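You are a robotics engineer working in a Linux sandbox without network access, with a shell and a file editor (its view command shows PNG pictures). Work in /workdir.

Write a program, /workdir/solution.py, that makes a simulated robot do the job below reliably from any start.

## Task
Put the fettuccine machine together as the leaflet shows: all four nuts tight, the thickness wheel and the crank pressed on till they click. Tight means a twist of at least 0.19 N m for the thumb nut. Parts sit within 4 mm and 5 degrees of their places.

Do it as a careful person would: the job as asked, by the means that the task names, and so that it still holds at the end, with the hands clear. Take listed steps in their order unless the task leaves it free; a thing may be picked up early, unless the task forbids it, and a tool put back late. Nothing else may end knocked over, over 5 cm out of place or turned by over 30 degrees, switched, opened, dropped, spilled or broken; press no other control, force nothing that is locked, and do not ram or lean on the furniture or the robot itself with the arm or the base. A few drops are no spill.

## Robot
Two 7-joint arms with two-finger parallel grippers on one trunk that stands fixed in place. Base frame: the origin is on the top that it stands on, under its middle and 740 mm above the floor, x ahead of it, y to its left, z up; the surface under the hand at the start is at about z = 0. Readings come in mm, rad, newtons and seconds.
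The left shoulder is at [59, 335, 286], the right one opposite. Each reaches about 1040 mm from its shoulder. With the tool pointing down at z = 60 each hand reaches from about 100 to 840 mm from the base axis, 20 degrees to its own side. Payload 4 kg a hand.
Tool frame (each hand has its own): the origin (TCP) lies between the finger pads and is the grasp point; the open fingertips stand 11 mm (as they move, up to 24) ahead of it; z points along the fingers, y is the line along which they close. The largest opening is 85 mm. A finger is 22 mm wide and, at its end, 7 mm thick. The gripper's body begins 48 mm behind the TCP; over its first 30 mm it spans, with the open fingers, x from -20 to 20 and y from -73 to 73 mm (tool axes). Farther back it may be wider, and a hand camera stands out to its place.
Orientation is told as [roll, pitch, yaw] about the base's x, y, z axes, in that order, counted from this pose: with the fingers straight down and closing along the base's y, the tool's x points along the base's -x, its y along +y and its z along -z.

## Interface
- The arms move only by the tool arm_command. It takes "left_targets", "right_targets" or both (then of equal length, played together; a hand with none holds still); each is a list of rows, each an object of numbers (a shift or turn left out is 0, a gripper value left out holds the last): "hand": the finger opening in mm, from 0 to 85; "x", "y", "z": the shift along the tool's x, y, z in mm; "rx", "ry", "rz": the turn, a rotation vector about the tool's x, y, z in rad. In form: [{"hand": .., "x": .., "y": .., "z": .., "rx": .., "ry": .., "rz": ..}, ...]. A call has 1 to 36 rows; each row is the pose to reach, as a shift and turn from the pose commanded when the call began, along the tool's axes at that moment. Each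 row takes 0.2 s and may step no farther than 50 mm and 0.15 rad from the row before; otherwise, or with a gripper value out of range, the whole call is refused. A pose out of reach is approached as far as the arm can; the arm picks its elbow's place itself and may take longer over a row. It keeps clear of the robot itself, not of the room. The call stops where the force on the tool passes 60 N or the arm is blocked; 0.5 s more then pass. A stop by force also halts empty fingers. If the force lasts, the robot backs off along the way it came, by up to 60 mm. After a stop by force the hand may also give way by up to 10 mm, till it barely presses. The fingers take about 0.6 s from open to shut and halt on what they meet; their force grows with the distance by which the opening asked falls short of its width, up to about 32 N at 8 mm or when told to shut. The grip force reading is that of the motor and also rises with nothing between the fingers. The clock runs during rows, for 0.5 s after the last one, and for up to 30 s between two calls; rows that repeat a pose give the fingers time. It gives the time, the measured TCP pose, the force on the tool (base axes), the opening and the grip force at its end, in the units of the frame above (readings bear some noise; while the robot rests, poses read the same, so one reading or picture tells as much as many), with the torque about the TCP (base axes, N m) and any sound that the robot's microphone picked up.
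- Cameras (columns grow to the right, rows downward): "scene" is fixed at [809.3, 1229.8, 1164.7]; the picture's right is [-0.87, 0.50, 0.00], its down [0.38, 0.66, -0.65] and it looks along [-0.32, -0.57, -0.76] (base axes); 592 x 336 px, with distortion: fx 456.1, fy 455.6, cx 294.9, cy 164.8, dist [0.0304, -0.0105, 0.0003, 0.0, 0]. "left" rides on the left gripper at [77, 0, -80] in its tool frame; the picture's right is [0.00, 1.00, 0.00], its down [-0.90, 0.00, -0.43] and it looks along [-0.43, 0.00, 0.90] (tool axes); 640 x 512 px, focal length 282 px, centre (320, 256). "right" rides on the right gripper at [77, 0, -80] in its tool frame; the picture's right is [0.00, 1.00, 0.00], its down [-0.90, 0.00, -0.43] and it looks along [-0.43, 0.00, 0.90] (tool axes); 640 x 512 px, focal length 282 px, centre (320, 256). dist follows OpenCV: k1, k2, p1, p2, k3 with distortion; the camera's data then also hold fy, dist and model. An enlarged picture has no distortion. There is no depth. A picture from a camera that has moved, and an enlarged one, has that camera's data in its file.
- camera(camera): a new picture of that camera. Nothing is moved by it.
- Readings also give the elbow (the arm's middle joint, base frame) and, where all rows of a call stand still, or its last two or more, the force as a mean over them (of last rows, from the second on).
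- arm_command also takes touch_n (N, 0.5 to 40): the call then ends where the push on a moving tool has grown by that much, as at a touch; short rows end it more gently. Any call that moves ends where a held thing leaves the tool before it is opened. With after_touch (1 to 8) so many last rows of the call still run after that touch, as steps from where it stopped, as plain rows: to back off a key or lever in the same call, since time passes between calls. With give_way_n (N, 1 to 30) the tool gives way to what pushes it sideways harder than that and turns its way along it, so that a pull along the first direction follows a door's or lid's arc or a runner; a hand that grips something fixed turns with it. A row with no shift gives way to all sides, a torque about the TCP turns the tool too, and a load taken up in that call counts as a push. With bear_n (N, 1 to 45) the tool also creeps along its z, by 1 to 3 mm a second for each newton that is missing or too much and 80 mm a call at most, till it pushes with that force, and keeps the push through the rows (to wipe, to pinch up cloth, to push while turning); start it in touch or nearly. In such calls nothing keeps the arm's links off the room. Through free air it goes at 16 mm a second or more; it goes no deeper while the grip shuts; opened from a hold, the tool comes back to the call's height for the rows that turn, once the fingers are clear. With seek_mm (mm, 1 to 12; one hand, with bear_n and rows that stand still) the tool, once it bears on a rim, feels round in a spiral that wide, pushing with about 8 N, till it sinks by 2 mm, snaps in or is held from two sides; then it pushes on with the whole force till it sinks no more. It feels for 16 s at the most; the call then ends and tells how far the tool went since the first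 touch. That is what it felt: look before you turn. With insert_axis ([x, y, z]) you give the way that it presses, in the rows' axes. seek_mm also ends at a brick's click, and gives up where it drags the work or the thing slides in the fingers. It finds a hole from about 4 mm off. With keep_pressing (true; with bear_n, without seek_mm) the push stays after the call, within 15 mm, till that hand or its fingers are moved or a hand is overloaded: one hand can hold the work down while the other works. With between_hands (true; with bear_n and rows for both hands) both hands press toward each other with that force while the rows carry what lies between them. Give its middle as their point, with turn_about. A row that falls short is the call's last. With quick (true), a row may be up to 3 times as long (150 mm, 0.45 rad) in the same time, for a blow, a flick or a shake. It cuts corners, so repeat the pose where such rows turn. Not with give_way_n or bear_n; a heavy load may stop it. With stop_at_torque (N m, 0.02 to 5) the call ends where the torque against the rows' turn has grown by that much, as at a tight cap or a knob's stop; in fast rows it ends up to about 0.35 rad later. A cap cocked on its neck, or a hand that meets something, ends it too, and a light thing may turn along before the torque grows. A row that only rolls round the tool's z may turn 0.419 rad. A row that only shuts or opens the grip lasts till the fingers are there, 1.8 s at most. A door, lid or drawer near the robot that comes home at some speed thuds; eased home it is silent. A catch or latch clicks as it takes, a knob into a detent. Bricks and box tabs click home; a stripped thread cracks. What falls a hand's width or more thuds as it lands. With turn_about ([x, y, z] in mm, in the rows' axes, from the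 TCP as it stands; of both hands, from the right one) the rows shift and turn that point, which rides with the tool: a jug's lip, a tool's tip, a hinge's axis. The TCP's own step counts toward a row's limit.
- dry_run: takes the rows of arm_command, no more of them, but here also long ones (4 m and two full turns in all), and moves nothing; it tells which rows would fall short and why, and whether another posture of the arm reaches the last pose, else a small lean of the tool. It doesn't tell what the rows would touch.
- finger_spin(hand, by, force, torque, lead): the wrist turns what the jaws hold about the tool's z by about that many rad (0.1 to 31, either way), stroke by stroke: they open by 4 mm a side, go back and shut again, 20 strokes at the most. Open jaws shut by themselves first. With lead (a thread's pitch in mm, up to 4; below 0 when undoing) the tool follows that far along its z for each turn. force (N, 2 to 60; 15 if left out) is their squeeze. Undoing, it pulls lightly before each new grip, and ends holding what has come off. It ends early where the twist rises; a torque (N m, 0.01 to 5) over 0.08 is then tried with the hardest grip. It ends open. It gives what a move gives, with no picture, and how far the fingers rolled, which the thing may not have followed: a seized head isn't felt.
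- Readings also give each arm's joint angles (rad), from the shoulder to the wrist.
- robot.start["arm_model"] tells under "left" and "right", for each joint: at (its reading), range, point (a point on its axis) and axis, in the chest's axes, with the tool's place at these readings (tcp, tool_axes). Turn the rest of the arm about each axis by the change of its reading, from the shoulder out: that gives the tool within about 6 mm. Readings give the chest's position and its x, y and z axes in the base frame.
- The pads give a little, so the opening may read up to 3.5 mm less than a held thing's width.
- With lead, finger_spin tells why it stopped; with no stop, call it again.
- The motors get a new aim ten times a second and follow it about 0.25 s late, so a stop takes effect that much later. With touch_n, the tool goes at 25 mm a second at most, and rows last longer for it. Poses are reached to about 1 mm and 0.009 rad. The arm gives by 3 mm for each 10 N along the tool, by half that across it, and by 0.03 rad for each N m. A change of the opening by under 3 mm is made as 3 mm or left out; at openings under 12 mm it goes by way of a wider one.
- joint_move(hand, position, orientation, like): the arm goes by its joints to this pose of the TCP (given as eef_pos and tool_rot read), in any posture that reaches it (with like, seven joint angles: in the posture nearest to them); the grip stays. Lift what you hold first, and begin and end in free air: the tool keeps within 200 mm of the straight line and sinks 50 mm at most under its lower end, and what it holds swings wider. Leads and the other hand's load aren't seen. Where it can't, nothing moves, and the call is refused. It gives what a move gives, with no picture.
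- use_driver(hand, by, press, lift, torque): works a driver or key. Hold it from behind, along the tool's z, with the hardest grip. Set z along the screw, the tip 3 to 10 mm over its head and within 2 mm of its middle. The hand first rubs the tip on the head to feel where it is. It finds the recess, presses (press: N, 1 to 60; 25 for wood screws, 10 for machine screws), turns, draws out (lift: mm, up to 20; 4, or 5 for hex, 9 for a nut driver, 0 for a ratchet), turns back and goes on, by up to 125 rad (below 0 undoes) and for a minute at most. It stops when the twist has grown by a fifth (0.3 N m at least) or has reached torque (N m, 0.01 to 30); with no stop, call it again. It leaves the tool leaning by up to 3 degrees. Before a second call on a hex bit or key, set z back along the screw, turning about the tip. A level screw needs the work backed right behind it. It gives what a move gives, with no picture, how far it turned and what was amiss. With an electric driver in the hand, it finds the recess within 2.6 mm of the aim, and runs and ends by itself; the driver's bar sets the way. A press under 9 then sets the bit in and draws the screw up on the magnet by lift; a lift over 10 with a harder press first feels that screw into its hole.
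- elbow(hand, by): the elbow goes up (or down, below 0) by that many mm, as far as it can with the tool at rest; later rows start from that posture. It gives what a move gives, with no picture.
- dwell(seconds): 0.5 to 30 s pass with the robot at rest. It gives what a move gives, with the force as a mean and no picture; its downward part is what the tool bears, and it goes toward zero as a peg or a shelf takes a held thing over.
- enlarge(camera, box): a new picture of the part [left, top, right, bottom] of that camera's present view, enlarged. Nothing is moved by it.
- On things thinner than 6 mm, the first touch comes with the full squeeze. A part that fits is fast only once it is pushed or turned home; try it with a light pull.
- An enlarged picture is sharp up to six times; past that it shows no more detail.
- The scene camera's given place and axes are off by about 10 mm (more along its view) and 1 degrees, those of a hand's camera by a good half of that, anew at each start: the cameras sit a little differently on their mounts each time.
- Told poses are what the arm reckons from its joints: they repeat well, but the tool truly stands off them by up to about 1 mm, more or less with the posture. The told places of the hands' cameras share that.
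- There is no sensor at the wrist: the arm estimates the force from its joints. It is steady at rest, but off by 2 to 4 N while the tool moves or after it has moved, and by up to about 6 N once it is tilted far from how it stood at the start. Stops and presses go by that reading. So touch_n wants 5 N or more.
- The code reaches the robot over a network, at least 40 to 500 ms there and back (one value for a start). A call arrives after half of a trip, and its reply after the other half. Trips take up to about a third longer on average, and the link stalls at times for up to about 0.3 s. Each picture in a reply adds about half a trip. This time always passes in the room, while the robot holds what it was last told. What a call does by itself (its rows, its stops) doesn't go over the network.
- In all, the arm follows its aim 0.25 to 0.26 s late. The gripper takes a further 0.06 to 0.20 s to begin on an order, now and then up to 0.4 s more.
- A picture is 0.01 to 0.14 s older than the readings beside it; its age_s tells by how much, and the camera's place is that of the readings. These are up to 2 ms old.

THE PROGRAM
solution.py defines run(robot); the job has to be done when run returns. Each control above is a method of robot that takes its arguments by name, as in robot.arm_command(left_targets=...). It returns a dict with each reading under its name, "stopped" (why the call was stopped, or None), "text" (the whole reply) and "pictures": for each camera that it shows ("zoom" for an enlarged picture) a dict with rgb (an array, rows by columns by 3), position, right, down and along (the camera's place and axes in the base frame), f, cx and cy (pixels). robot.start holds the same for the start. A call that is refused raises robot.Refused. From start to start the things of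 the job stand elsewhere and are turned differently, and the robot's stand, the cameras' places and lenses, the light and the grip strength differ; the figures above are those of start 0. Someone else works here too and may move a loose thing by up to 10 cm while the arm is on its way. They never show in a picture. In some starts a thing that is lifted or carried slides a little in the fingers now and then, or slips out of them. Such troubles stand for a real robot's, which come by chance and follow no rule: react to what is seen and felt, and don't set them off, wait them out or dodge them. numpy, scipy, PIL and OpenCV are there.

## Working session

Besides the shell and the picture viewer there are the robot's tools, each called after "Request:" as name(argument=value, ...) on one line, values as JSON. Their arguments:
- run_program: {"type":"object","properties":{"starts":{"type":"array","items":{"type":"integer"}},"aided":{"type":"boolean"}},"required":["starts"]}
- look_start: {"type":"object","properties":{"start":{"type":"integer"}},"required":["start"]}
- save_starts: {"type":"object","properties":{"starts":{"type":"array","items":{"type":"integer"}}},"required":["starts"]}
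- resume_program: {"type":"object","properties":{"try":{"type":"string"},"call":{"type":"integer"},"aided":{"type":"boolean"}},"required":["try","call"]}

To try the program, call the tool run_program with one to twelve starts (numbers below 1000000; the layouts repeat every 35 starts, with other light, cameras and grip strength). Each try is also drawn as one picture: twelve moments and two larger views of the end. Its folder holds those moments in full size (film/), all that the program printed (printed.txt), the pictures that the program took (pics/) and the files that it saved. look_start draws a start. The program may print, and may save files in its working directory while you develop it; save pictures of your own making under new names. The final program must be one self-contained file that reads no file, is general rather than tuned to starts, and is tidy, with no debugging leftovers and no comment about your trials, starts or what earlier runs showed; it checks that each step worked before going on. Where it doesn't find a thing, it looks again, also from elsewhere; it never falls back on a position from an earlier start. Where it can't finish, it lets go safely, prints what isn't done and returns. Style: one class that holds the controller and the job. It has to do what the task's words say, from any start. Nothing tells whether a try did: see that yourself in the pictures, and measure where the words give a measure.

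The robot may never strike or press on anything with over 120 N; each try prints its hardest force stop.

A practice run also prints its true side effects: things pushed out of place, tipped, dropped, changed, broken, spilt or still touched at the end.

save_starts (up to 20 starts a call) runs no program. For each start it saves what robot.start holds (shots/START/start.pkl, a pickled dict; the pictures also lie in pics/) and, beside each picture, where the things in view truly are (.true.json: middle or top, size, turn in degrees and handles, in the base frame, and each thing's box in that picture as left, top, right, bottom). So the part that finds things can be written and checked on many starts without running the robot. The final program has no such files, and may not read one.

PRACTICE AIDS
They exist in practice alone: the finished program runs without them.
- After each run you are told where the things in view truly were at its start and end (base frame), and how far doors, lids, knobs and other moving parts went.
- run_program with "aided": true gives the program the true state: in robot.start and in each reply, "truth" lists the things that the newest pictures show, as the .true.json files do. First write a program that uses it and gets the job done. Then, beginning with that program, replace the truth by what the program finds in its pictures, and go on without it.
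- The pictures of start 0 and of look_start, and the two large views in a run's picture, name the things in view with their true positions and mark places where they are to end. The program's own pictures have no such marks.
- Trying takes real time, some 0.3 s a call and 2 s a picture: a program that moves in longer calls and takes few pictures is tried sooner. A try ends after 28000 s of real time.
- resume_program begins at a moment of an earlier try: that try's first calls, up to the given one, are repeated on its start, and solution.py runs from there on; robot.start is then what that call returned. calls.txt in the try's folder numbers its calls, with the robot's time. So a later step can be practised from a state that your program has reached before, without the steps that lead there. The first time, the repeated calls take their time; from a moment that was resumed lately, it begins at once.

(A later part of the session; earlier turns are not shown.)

Request:
run_program(starts=[5,20,23,31,55,66,90,101], aided=true)

```text
start 5: the program ran to its end; ended at 654 s after 263 calls; force stops 0; side effects: none; picture: runs/035_start5/film.png
truly, at the start (base frame, mm): pasta machine frame middle [416.0, 339.0, 75.0], turned 70.0 degrees; long grooved roller middle [363.0, 8.0, 24.0], turned 166.0 degrees; short grooved roller middle [454.0, -19.0, 24.0], turned 166.0 degrees; smooth roller middle [407.0, -11.0, 24.0], turned 166.0 degrees; smooth roller middle [314.0, 4.0, 24.0], turned 166.0 degrees; scraper comb middle [275.0, 10.0, 32.0], turned 81.0 degrees; feed chute middle [215.0, 20.0, 51.0], turned 81.0 degrees; flour dish middle [294.0, 722.0, 13.0], turned 89.0 degrees; bearing bar middle [308.0, 544.0, 11.0], turned 89.0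 degrees; bearing bar middle [309.0, 599.0, 11.0], turned 89.0 degrees; thumb nut middle [431.0, 542.0, 13.0], turned 89.0 degrees; thumb nut middle [432.0, 597.0, 13.0], turned 89.0 degrees; thumb nut middle [483.0, 541.0, 13.0], turned 89.0 degrees; thumb nut middle [484.0, 596.0, 13.0], turned 89.0 degrees; thickness wheel middle [438.0, 788.0, 14.0], turned -138.0 degrees; hand crank middle [452.0, 687.0, 14.0], turned 179.0 degrees
truly, at the end (base frame, mm): pasta machine frame middle [352.0, 310.0, 75.0], turned 84.0 degrees; long grooved roller middle [363.0, 8.0, 24.0], turned 165.0 degrees; short grooved roller middle [454.0, -19.0, 24.0], turned 165.0 degrees; smooth roller middle [407.0, -11.0, 24.0], turned 165.0 degrees; smooth roller middle [314.0, 4.0, 24.0], turned 165.0 degrees; scraper comb middle [275.0, 10.0, 32.0], turned 81.0 degrees; feed chute middle [174.0, 19.0, 16.0], turned 89.0 degrees; flour dish middle [294.0, 722.0, 13.0], turned 89.0 degrees; bearing bar middle [308.0, 544.0, 11.0], turned 89.0 degrees; bearing bar middle [309.0, 599.0, 11.0], turned 89.0 degrees; thumb nut middle [431.0, 542.0, 13.0], turned 89.0 degrees; thumb nut middle [425.0, 235.0, 153.0], turned 173.0 degrees; thumb nut middle [285.0, 426.0, 153.0], turned 172.0 degrees; thumb nut middle [266.0, 253.0, 153.0], turned 172.0 degrees; thickness wheel middle [341.0, 209.0, 135.0], turned -53.0 degrees; hand crank middle [452.0, 687.0, 14.0], turned 179.0 degrees
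                                                                                                                                                                                                                                                                                                                                                                                                                                                                                                                                                                                                                                                                                                                                                                                                                                                                                                                                                                                                                                                                                                                                                                                                                                                                                                                                                                                                                                                                                                                                                                                                                                                                                                                                                                                                                                                                                                                                                                                                                                                                                                                                                                                                                                                                                                                                                        
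feed chute: it slipped out of the fingers | feed chute: it is no longer where it was | feed chute: it is no longer where it was | feed chute: it is no longer where it was | FAILED the feed chute is not to be seen where it can be taken

start 20: the program ran to its end; ended at 668 s after 278 calls; force stops 0; side effects: none; picture: runs/035_start20/film.png
truly, at the start (base frame, mm): pasta machine frame middle [365.0, 297.0, 75.0], turned 72.0 degrees; long grooved roller middle [327.0, -40.0, 24.0], turned 164.0 degrees; short grooved roller middle [416.0, -71.0, 24.0], turned 163.0 degrees; smooth roller middle [370.0, -62.0, 24.0], turned 163.0 degrees; smooth roller middle [278.0, -42.0, 24.0], turned 163.0 degrees; scraper comb middle [239.0, -34.0, 32.0], turned 78.0 degrees; feed chute middle [180.0, -21.0, 51.0], turned 78.0 degrees; flour dish middle [240.0, 671.0, 13.0], turned 89.0 degrees; bearing bar middle [255.0, 494.0, 11.0], turned 89.0 degrees; bearing bar middle [256.0, 549.0, 11.0], turned 89.0 degrees; thumb nut middle [378.0, 492.0, 13.0], turned 89.0 degrees; thumb nut middle [379.0, 547.0, 13.0], turned 89.0 degrees; thumb nut middle [430.0, 492.0, 13.0], turned 89.0 degrees; thumb nut middle [431.0, 547.0, 13.0], turned 89.0 degrees; thickness wheel middle [388.0, 718.0, 14.0], turned 53.0 degrees; hand crank middle [398.0, 637.0, 14.0], turned 179.0 degrees
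truly, at the end (base frame, mm): pasta machine frame middle [350.0, 292.0, 75.0], turned 85.0 degrees; long grooved roller middle [327.0, -41.0, 24.0], turned 164.0 degrees; short grooved roller middle [416.0, -71.0, 24.0], turned 164.0 degrees; smooth roller middle [370.0, -62.0, 24.0], turned 164.0 degrees; smooth roller middle [278.0, -42.0, 24.0], turned 164.0 degrees; scraper comb middle [239.0, -34.0, 32.0], turned 78.0 degrees; feed chute middle [261.0, 321.0, 141.0], turned 85.0 degrees; flour dish middle [240.0, 671.0, 13.0], turned 89.0 degrees; bearing bar middle [255.0, 494.0, 11.0], turned 89.0 degrees; bearing bar middle [256.0, 549.0, 11.0], turned 89.0 degrees; thumb nut middle [423.0, 219.0, 153.0], turned 174.0 degrees; thumb nut middle [280.0, 407.0, 153.0], turned 174.0 degrees; thumb nut middle [264.0, 234.0, 153.0], turned 168.0 degrees; thumb nut middle [431.0, 547.0, 13.0], turned 89.0 degrees; thickness wheel middle [341.0, 191.0, 135.0], turned 139.0 degrees; hand crank middle [398.0, 637.0, 14.0], turned 179.0 degrees
                                                                                                                                                                                                                                                                                                                                                                                                                                                                                                                                                                                                                                                                                                                                                                                                                                                                                                                                                                                                                                                                                                                                                                                                                                                                                                                                                                                        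                                                                                                                                                                                                                                                                                                                                                                                                                                                                                                                                                                                                                                                                                                                                                                                                                                                                                                                                                                                                                                                                                                  
feed chute: it does not go in | feed chute: it does not go in | feed chute: it does not go in | ALL DONE

start 23: the program ran to its end; ended at 729 s after 288 calls; force stops 0; side effects: none; picture: runs/035_start23/film.png
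truly, at the start (base frame, mm): pasta machine frame middle [424.0, 329.0, 75.0], turned 81.0 degrees; long grooved roller middle [370.0, 0.0, 24.0], turned 162.0 degrees; short grooved roller middle [459.0, -33.0, 24.0], turned 161.0 degrees; smooth roller middle [413.0, -22.0, 24.0], turned 161.0 degrees; smooth roller middle [322.0, 0.0, 24.0], turned 161.0 degrees; scraper comb middle [283.0, 9.0, 32.0], turned 76.0 degrees; feed chute middle [224.0, 23.0, 51.0], turned 76.0 degrees; flour dish middle [290.0, 722.0, 13.0], turned 90.0 degrees; bearing bar middle [307.0, 545.0, 11.0], turned 90.0 degrees; bearing bar middle [307.0, 600.0, 11.0], turned 90.0 degrees; thumb nut middle [430.0, 545.0, 13.0], turned 90.0 degrees; thumb nut middle [430.0, 600.0, 13.0], turned 90.0 degrees; thumb nut middle [482.0, 545.0, 13.0], turned 90.0 degrees; thumb nut middle [482.0, 600.0, 13.0], turned 90.0 degrees; thickness wheel middle [470.0, 765.0, 14.0], turned 90.0 degrees; hand crank middle [448.0, 690.0, 14.0], turned 180.0 degrees
truly, at the end (base frame, mm): pasta machine frame middle [338.0, 313.0, 75.0], turned 92.0 degrees; long grooved roller middle [370.0, 0.0, 24.0], turned 163.0 degrees; short grooved roller middle [459.0, -33.0, 24.0], turned 162.0 degrees; smooth roller middle [413.0, -22.0, 24.0], turned 162.0 degrees; smooth roller middle [322.0, 0.0, 24.0], turned 162.0 degrees; scraper comb middle [283.0, 9.0, 32.0], turned 76.0 degrees; feed chute middle [246.0, 331.0, 141.0], turned 92.0 degrees; flour dish middle [290.0, 722.0, 13.0], turned 90.0 degrees; bearing bar middle [307.0, 545.0, 11.0], turned 90.0 degrees; bearing bar middle [307.0, 600.0, 11.0], turned 90.0 degrees; thumb nut middle [261.0, 244.0, 153.0], turned 180.0 degrees; thumb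 nut middle [254.0, 418.0, 153.0], turned -178.0 degrees; thumb nut middle [421.0, 251.0, 153.0], turned -178.0 degrees; thumb nut middle [482.0, 600.0, 13.0], turned 90.0 degrees; thickness wheel middle [342.0, 213.0, 135.0], turned -178.0 degrees; hand crank middle [448.0, 690.0, 14.0], turned 180.0 degrees
                                                                                                                                                                                                                                                                                                                                                                                                                                                                                                                                                                                                                                                                                                                                                                                                                                                                                                                                                                                                                                                                                                                                                                                                                                                                                                                                                                                                                                                                                                                                                                                                                                                                                                                                                                                                                                                                                                                                                                                                                                                                                                                                                                         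                                                                                                                                                                                                                                                                                                                 
feed chute: it does not go in | feed chute: it does not go in | feed chute: it does not go in | ALL DONE

start 31: the program ran to its end; ended at 775 s after 284 calls; force stops 0; side effects: none; picture: runs/035_start31/film.png
truly, at the start (base frame, mm): pasta machine frame middle [370.0, 342.0, 75.0], turned 98.0 degrees; long grooved roller middle [364.0, 40.0, 24.0], turned 171.0 degrees; short grooved roller middle [457.0, 21.0, 24.0], turned 170.0 degrees; smooth roller middle [410.0, 25.0, 24.0], turned 170.0 degrees; smooth roller middle [317.0, 33.0, 24.0], turned 170.0 degrees; scraper comb middle [277.0, 36.0, 32.0], turned 85.0 degrees; feed chute middle [216.0, 41.0, 51.0], turned 85.0 degrees; flour dish middle [290.0, 722.0, 13.0], turned 90.0 degrees; bearing bar middle [307.0, 545.0, 11.0], turned 90.0 degrees; bearing bar middle [307.0, 600.0, 11.0], turned 90.0 degrees; thumb nut middle [430.0, 545.0, 13.0], turned 90.0 degrees; thumb nut middle [430.0, 600.0, 13.0], turned 90.0 degrees; thumb nut middle [482.0, 545.0, 13.0], turned 90.0 degrees; thumb nut middle [482.0, 600.0, 13.0], turned 90.0 degrees; thickness wheel middle [433.0, 789.0, 14.0], turned 121.0 degrees; hand crank middle [448.0, 690.0, 14.0], turned 180.0 degrees
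truly, at the end (base frame, mm): pasta machine frame middle [342.0, 325.0, 75.0], turned 88.0 degrees; long grooved roller middle [364.0, 40.0, 24.0], turned 172.0 degrees; short grooved roller middle [457.0, 21.0, 24.0], turned 171.0 degrees; smooth roller middle [410.0, 25.0, 24.0], turned 171.0 degrees; smooth roller middle [317.0, 33.0, 24.0], turned 171.0 degrees; scraper comb middle [277.0, 36.0, 32.0], turned 85.0 degrees; feed chute middle [344.0, 321.0, 16.0], turned -2.0 degrees; flour dish middle [290.0, 722.0, 13.0], turned 90.0 degrees; bearing bar middle [307.0, 545.0, 11.0], turned 90.0 degrees; bearing bar middle [307.0, 600.0, 11.0], turned 90.0 degrees; thumb nut middle [419.0, 256.0, 153.0], turned 179.0 degrees; thumb nut middle [266.0, 436.0, 153.0], turned -179.0 degrees; thumb nut middle [259.0, 262.0, 153.0], turned 177.0 degrees; thumb nut middle [482.0, 600.0, 13.0], turned 90.0 degrees; thickness wheel middle [338.0, 224.0, 135.0], turned -150.0 degrees; hand crank middle [448.0, 690.0, 14.0], turned 180.0 degrees
                                                                                                                                                                                                                                                                                                                                                                                                                                                                                                                                                                                                                                                                                                                                                                                                                                                                                                                                                                                                                                                                                                                                                                                                                                                                                                                                                                                            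                                                                                                                                                                                                                                                                                                                                                                                                                                                                                                                                                                                                                                                                                                                                                                                                                                                                                             
feed chute: it does not go in | feed chute: it does not go in | feed chute: it is no longer where it was | feed chute: it is no longer where it was | feed chute: it is no longer where it was | feed chute: it is no longer where it was | FAILED the feed chute is not to be seen where it can be taken

start 55: the program ran to its end; ended at 1114 s after 443 calls; force stops 0; side effects: pm feed is still touched; picture: runs/035_start55/film.png
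truly, at the start (base frame, mm): pasta machine frame middle [365.0, 297.0, 75.0], turned 72.0 degrees; long grooved roller middle [327.0, -40.0, 24.0], turned 164.0 degrees; short grooved roller middle [416.0, -71.0, 24.0], turned 163.0 degrees; smooth roller middle [370.0, -62.0, 24.0], turned 163.0 degrees; smooth roller middle [278.0, -42.0, 24.0], turned 163.0 degrees; scraper comb middle [239.0, -34.0, 32.0], turned 78.0 degrees; feed chute middle [180.0, -21.0, 51.0], turned 78.0 degrees; flour dish middle [240.0, 671.0, 13.0], turned 89.0 degrees; bearing bar middle [255.0, 494.0, 11.0], turned 89.0 degrees; bearing bar middle [256.0, 549.0, 11.0], turned 89.0 degrees; thumb nut middle [378.0, 492.0, 13.0], turned 89.0 degrees; thumb nut middle [379.0, 547.0, 13.0], turned 89.0 degrees; thumb nut middle [430.0, 492.0, 13.0], turned 89.0 degrees; thumb nut middle [431.0, 547.0, 13.0], turned 89.0 degrees; thickness wheel middle [388.0, 718.0, 14.0], turned 53.0 degrees; hand crank middle [398.0, 637.0, 14.0], turned 179.0 degrees
truly, at the end (base frame, mm): pasta machine frame middle [347.0, 295.0, 75.0], turned 87.0 degrees; long grooved roller middle [327.0, -40.0, 24.0], turned 164.0 degrees; short grooved roller middle [416.0, -71.0, 24.0], turned 164.0 degrees; smooth roller middle [370.0, -62.0, 24.0], turned 164.0 degrees; smooth roller middle [278.0, -42.0, 24.0], turned 164.0 degrees; scraper comb middle [239.0, -34.0, 32.0], turned 78.0 degrees; feed chute middle [303.0, 360.0, 352.0], turned 90.0 degrees; flour dish middle [241.0, 672.0, 13.0], turned 89.0 degrees; bearing bar middle [255.0, 494.0, 11.0], turned 89.0 degrees; bearing bar middle [256.0, 549.0, 11.0], turned 89.0 degrees; thumb nut middle [378.0, 492.0, 13.0], turned 89.0 degrees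; thumb nut middle [423.0, 225.0, 153.0], turned 176.0 degrees; thumb nut middle [273.0, 408.0, 153.0], turned 175.0 degrees; thumb nut middle [263.0, 234.0, 153.0], turned 176.0 degrees; thickness wheel middle [341.0, 194.0, 135.0], turned 138.0 degrees; hand crank middle [398.0, 637.0, 14.0], turned 179.0 degrees
                                                                                                                                                                                                                                                                                                                                                                                                                                                                                                                                                                                                                                                                                                                                                                                                                                                                                                                                                                                                                                                                                                                                                                                                                                                                                                                                                                                                                                                                                                                                                                                                                                                                                                                                                                                                                                                                                                                                                                                                                                                                                                                                             
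feed chute: it slipped out of the fingers | feed chute: it does not go in | feed chute: it does not go in | feed chute: it does not go in | feed chute: it does not go in | feed chute: it does not go in | feed chute: it does not go in | feed chute: it does not go in | feed chute: it does not go in | feed chute: it does not go in | feed chute: it does not go in | feed chute: it does not go in | FAILED the feed chute could not be fitted

start 66: the program ran to its end; ended at 697 s after 291 calls; force stops 0; side effects: none; picture: runs/035_start66/film.png
truly, at the start (base frame, mm): pasta machine frame middle [370.0, 342.0, 75.0], turned 98.0 degrees; long grooved roller middle [364.0, 40.0, 24.0], turned 171.0 degrees; short grooved roller middle [457.0, 21.0, 24.0], turned 170.0 degrees; smooth roller middle [410.0, 25.0, 24.0], turned 170.0 degrees; smooth roller middle [317.0, 33.0, 24.0], turned 170.0 degrees; scraper comb middle [277.0, 36.0, 32.0], turned 85.0 degrees; feed chute middle [216.0, 41.0, 51.0], turned 85.0 degrees; flour dish middle [290.0, 722.0, 13.0], turned 90.0 degrees; bearing bar middle [307.0, 545.0, 11.0], turned 90.0 degrees; bearing bar middle [307.0, 600.0, 11.0], turned 90.0 degrees; thumb nut middle [430.0, 545.0, 13.0], turned 90.0 degrees; thumb nut middle [430.0, 600.0, 13.0], turned 90.0 degrees; thumb nut middle [482.0, 545.0, 13.0], turned 90.0 degrees; thumb nut middle [482.0, 600.0, 13.0], turned 90.0 degrees; thickness wheel middle [433.0, 789.0, 14.0], turned 121.0 degrees; hand crank middle [448.0, 690.0, 14.0], turned 180.0 degrees
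truly, at the end (base frame, mm): pasta machine frame middle [343.0, 322.0, 75.0], turned 87.0 degrees; long grooved roller middle [364.0, 40.0, 24.0], turned 170.0 degrees; short grooved roller middle [457.0, 21.0, 24.0], turned 169.0 degrees; smooth roller middle [410.0, 25.0, 24.0], turned 169.0 degrees; smooth roller middle [317.0, 33.0, 24.0], turned 169.0 degrees; scraper comb middle [277.0, 36.0, 32.0], turned 85.0 degrees; feed chute middle [172.0, 24.0, 16.0], turned 100.0 degrees; flour dish middle [290.0, 722.0, 13.0], turned 90.0 degrees; bearing bar middle [307.0, 545.0, 11.0], turned 90.0 degrees; bearing bar middle [307.0, 600.0, 11.0], turned 90.0 degrees; thumb nut middle [430.0, 545.0, 13.0], turned 90.0 degrees; thumb nut middle [420.0, 252.0, 153.0], turned 178.0 degrees; thumb nut middle [268.0, 433.0, 153.0], turned 177.0 degrees; thumb nut middle [261.0, 259.0, 153.0], turned 177.0 degrees; thickness wheel middle [339.0, 221.0, 135.0], turned -151.0 degrees; hand crank middle [448.0, 690.0, 14.0], turned 180.0 degrees
                                                                                                                                                                                                                                                                                                                                                                                                                                                                                                                                                                                                                                                                                                                                                                                                                                                                                                                                                                                                                                                                                                                                                                                                                                                                                                                                                                                             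                                                                                                                                                                                                                                                                                                                                                                                                                                                                                                                                                                                                                                                                                                                                                                                                                                                                                               
thickness wheel: the fingers did not close on it as meant | feed chute: it slipped out of the fingers | feed chute: it is no longer where it was | feed chute: the fingers do not get at it | feed chute: it is no longer where it was | FAILED the feed chute is not to be seen where it can be taken

start 90: the program ran to its end; ended at 439 s after 212 calls; force stops 0; side effects: none; picture: runs/035_start90/film.png
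truly, at the start (base frame, mm): pasta machine frame middle [365.0, 297.0, 75.0], turned 72.0 degrees; long grooved roller middle [327.0, -40.0, 24.0], turned 164.0 degrees; short grooved roller middle [416.0, -71.0, 24.0], turned 163.0 degrees; smooth roller middle [370.0, -62.0, 24.0], turned 163.0 degrees; smooth roller middle [278.0, -42.0, 24.0], turned 163.0 degrees; scraper comb middle [239.0, -34.0, 32.0], turned 78.0 degrees; feed chute middle [180.0, -21.0, 51.0], turned 78.0 degrees; flour dish middle [240.0, 671.0, 13.0], turned 89.0 degrees; bearing bar middle [255.0, 494.0, 11.0], turned 89.0 degrees; bearing bar middle [256.0, 549.0, 11.0], turned 89.0 degrees; thumb nut middle [378.0, 492.0, 13.0], turned 89.0 degrees; thumb nut middle [379.0, 547.0, 13.0], turned 89.0 degrees; thumb nut middle [430.0, 492.0, 13.0], turned 89.0 degrees; thumb nut middle [431.0, 547.0, 13.0], turned 89.0 degrees; thickness wheel middle [388.0, 718.0, 14.0], turned 53.0 degrees; hand crank middle [398.0, 637.0, 14.0], turned 179.0 degrees
truly, at the end (base frame, mm): pasta machine frame middle [340.0, 294.0, 75.0], turned 89.0 degrees; long grooved roller middle [327.0, -40.0, 24.0], turned 164.0 degrees; short grooved roller middle [416.0, -71.0, 24.0], turned 164.0 degrees; smooth roller middle [370.0, -62.0, 24.0], turned 164.0 degrees; smooth roller middle [278.0, -42.0, 24.0], turned 164.0 degrees; scraper comb middle [239.0, -34.0, 32.0], turned 78.0 degrees; feed chute middle [249.0, 317.0, 141.0], turned 89.0 degrees; flour dish middle [240.0, 671.0, 13.0], turned 89.0 degrees; bearing bar middle [255.0, 494.0, 11.0], turned 89.0 degrees; bearing bar middle [256.0, 549.0, 11.0], turned 89.0 degrees; thumb nut middle [259.0, 230.0, 153.0], turned 178.0 degrees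; thumb nut middle [262.0, 404.0, 153.0], turned 179.0 degrees; thumb nut middle [419.0, 227.0, 153.0], turned 166.0 degrees; thumb nut middle [431.0, 547.0, 13.0], turned 89.0 degrees; thickness wheel middle [338.0, 193.0, 135.0], turned 141.0 degrees; hand crank middle [398.0, 637.0, 14.0], turned 179.0 degrees
feed chute 0.82 [-0.2 -0.2  1.  -1.6  0.   0. ] TRUE-EST [-0.4 -0.1  0.3] tilt 2
ALL DONE
                                                                                                                                                                                                                                                                                                                                                                                                                                                                                                                                                                                                                                                                                                                                                                                                                                                                                                                                                                                                                                                                                                                                                                                                                                                                                                                                                                                                                                                                                                                                                                                                                                                                                                                                                                                                                                                                                                                                                                                                                                                                           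                                                                                                                                                                                                                                                                                                                                                                                                                     
ALL DONE

start 101: the program ran to its end; ended at 954 s after 404 calls; force stops 0; side effects: none; picture: runs/035_start101/film.png
truly, at the start (base frame, mm): pasta machine frame middle [370.0, 342.0, 75.0], turned 98.0 degrees; long grooved roller middle [364.0, 40.0, 24.0], turned 171.0 degrees; short grooved roller middle [457.0, 21.0, 24.0], turned 170.0 degrees; smooth roller middle [410.0, 25.0, 24.0], turned 170.0 degrees; smooth roller middle [317.0, 33.0, 24.0], turned 170.0 degrees; scraper comb middle [277.0, 36.0, 32.0], turned 85.0 degrees; feed chute middle [216.0, 41.0, 51.0], turned 85.0 degrees; flour dish middle [290.0, 722.0, 13.0], turned 90.0 degrees; bearing bar middle [307.0, 545.0, 11.0], turned 90.0 degrees; bearing bar middle [307.0, 600.0, 11.0], turned 90.0 degrees; thumb nut middle [430.0, 545.0, 13.0], turned 90.0 degrees; thumb nut middle [430.0, 600.0, 13.0], turned 90.0 degrees; thumb nut middle [482.0, 545.0, 13.0], turned 90.0 degrees; thumb nut middle [482.0, 600.0, 13.0], turned 90.0 degrees; thickness wheel middle [433.0, 789.0, 14.0], turned 121.0 degrees; hand crank middle [448.0, 690.0, 14.0], turned 180.0 degrees
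truly, at the end (base frame, mm): pasta machine frame middle [342.0, 326.0, 75.0], turned 88.0 degrees; long grooved roller middle [364.0, 40.0, 24.0], turned 172.0 degrees; short grooved roller middle [457.0, 21.0, 24.0], turned 171.0 degrees; smooth roller middle [410.0, 25.0, 24.0], turned 171.0 degrees; smooth roller middle [317.0, 33.0, 24.0], turned 171.0 degrees; scraper comb middle [277.0, 36.0, 32.0], turned 85.0 degrees; feed chute middle [251.0, 351.0, 141.0], turned 88.0 degrees; flour dish middle [290.0, 722.0, 13.0], turned 90.0 degrees; bearing bar middle [307.0, 545.0, 11.0], turned 90.0 degrees; bearing bar middle [307.0, 600.0, 11.0], turned 90.0 degrees; thumb nut middle [259.0, 263.0, 153.0], turned 178.0 degrees; thumb nut middle [266.0, 437.0, 153.0], turned 179.0 degrees; thumb nut middle [419.0, 257.0, 153.0], turned 177.0 degrees; thumb nut middle [482.0, 600.0, 13.0], turned 90.0 degrees; thickness wheel middle [338.0, 225.0, 135.0], turned -152.0 degrees; hand crank middle [448.0, 690.0, 14.0], turned 180.0 degrees
                                                                                                                                                                                                                                                                                                                                                                                                                                                                                                                                                                                                                                                                                                                                                                                                                                                                                                                                                                                                                                                                                                                                                                                                                                                                                                                                                                                            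                                                                                                                                                                                                                                                                                                                                                                                                                                                                                                                                                                                                                                                                                                                                                                                                                                                 
feed chute: it does not go in |    [216] SOUND ['heard: thud'] | feed chute: it slipped out of the fingers | feed chute: it does not go in | feed chute: it does not go in | feed chute: it does not go in | feed chute: it does not go in | feed chute: it does not go in | feed chute: it does not go in | feed chute: it does not go in | ALL DONE
```

```bash
cd /workdir; ls src tools tmp runs | head -120; wc -l src/*
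```

```text
runs:
003_start6
004_start0
005_start0
006_start0
007_start0
008_start0
009_start13
009_start21
009_start32
010_start0
011_start0
012_start0
013_start1
013_start10
013_start13
013_start21
013_start30
013_start32
013_start34
013_start4
014_start1
015_start0
016_start0
017_start0
018_start0
019_start0
020_start0
021_start0
022_start0
023_start0
024_start0
024_start1
025_start1
025_start2
025_start3
025_start4
026_start0
026_start10
026_start3
026_start5
026_start6
026_start7
026_start8
026_start9
027_start8
028_start8
029_start8
030_start11
030_start4
030_start5
030_start6
030_start7
030_start9
031_start11
031_start13
031_start21
031_start22
031_start24
031_start26
031_start30
031_start32
031_start34
031_start6
031_start7
031_start9
032_start1
032_start10
032_start12
032_start14
032_start15
032_start16
032_start17
032_start18
032_start19
032_start2
032_start22
032_start8
033_start0
033_start20
033_start23
033_start25
033_start27
033_start28
033_start29
033_start3
033_start31
033_start33
033_start4
033_start5
034_start101
034_start20
034_start23
034_start31
034_start40
034_start5
034_start55
034_start58
034_start66
034_start75
034_start90
034_start93
035_start101
035_start20
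035_start23
035_start31
035_start5
035_start55
035_start66
035_start90

src:
a_head.py
b_solids.py
b_z_arm.py
c_models.py
d_vision.py
d_z_search.py
g_control.py
h_job.py
   79 src/a_head.py
  125 src/b_solids.py
   59 src/b_z_arm.py
  145 src/c_models.py
  185 src/d_vision.py
   83 src/d_z_search.py
  163 src/g_control.py
  560 src/h_job.py
 1399 total
```

```bash
cd /workdir; cat tools/log.sh; cat tmp/seek.py; cat tools/final.sh; cat tools/build.sh
```

```text
#!/bin/bash
# log.sh NNN S from [to] : lines of the printed log between marks
f=/workdir/runs/$1_start$2/printed.txt
awk -v a="== MARK $3" -v b="== MARK ${4:-zz}" 'index($0,a)==1{p=1} index($0,b)==1{p=0} p' $f | grep -v '^-----' | sed -e 's/ (the readings are from after the.*\[/ [/; s/ (the readings.*//; s/  */ /g; s/TRUE-EST/T/; s/-0\. /0 /g; s/0\. /0 /g' | cut -c1-150
class T(Dev):
    off=np.zeros(2); shallow=0
    def hand_for(self,pose):
        return super().hand_for(shift(*self.off)@pose if self.part in (NUT,WHEEL) else pose)
    def holds(self,part,pose,seat):
        r=super().holds(part,pose,seat)
        if part is CHUTE and self.shallow:
            r=[(t,g@shift(z=-self.shallow)) for t,g in r]; print('  SHALLOW',self.shallow); self.shallow=0
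        return r
    def pick(self,part,seat):
        super().pick(part,seat)
        if part is CHUTE: self.taken=self.held=self.held0=min((inverse(g) for g in CHUTE.grasps),key=lambda g:sum(apart(g,self.taken)*np.array([1,100])))
    def recover(self,part,m):
        self.off=self.off*0; super().recover(part,m)
def run(robot):
    A=T(robot)
    rng=np.random.default_rng(int(abs(sum(robot.start['left_eef_pos'])*10)))
    try:
        A.park_right(); A.calibrate(); A.survey(); A.face_frame()
        S=list(A.steps())
        for step,r in zip(S[8:11]+S[12:13],(1.3,1.9,2.6,2.2)):
            a=rng.uniform(0,7); A.off=r*np.array([np.cos(a),np.sin(a)]); print('  OFF',A.off)
            A.install(*step[:3 if step[0] is NUT else 4])
        A.shallow=rng.choice([0,3.6,4.2])
        A.looks=0
        A.install(*S[13])
        print('ALL DONE')
    except (LookupError,*A.mishaps) as e: print('FAILED',e)
    finish()
#!/bin/bash
cd /workdir; cat src/[a-h]_*.py > solution.py; python3 -c "import ast;ast.parse(open('solution.py').read())"; wc -l solution.py
#!/bin/bash
# build.sh body.py [runs/NNN_startS/state_TAG.pkl] : production sources + a development body (+ STATE for Dev.resume)
cd /workdir; cat src/[a-h]_*.py tools/devtail.py "$1" > solution.py
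if [ -n "$2" ]; then echo "STATE='$(base64 -w0 $2)'" >> solution.py; python3 -c "import pickle;print('resume at call',pickle.load(open('$2','rb'))['calls'])"; fi
python3 -c "import ast;ast.parse(open('solution.py').read())"
```

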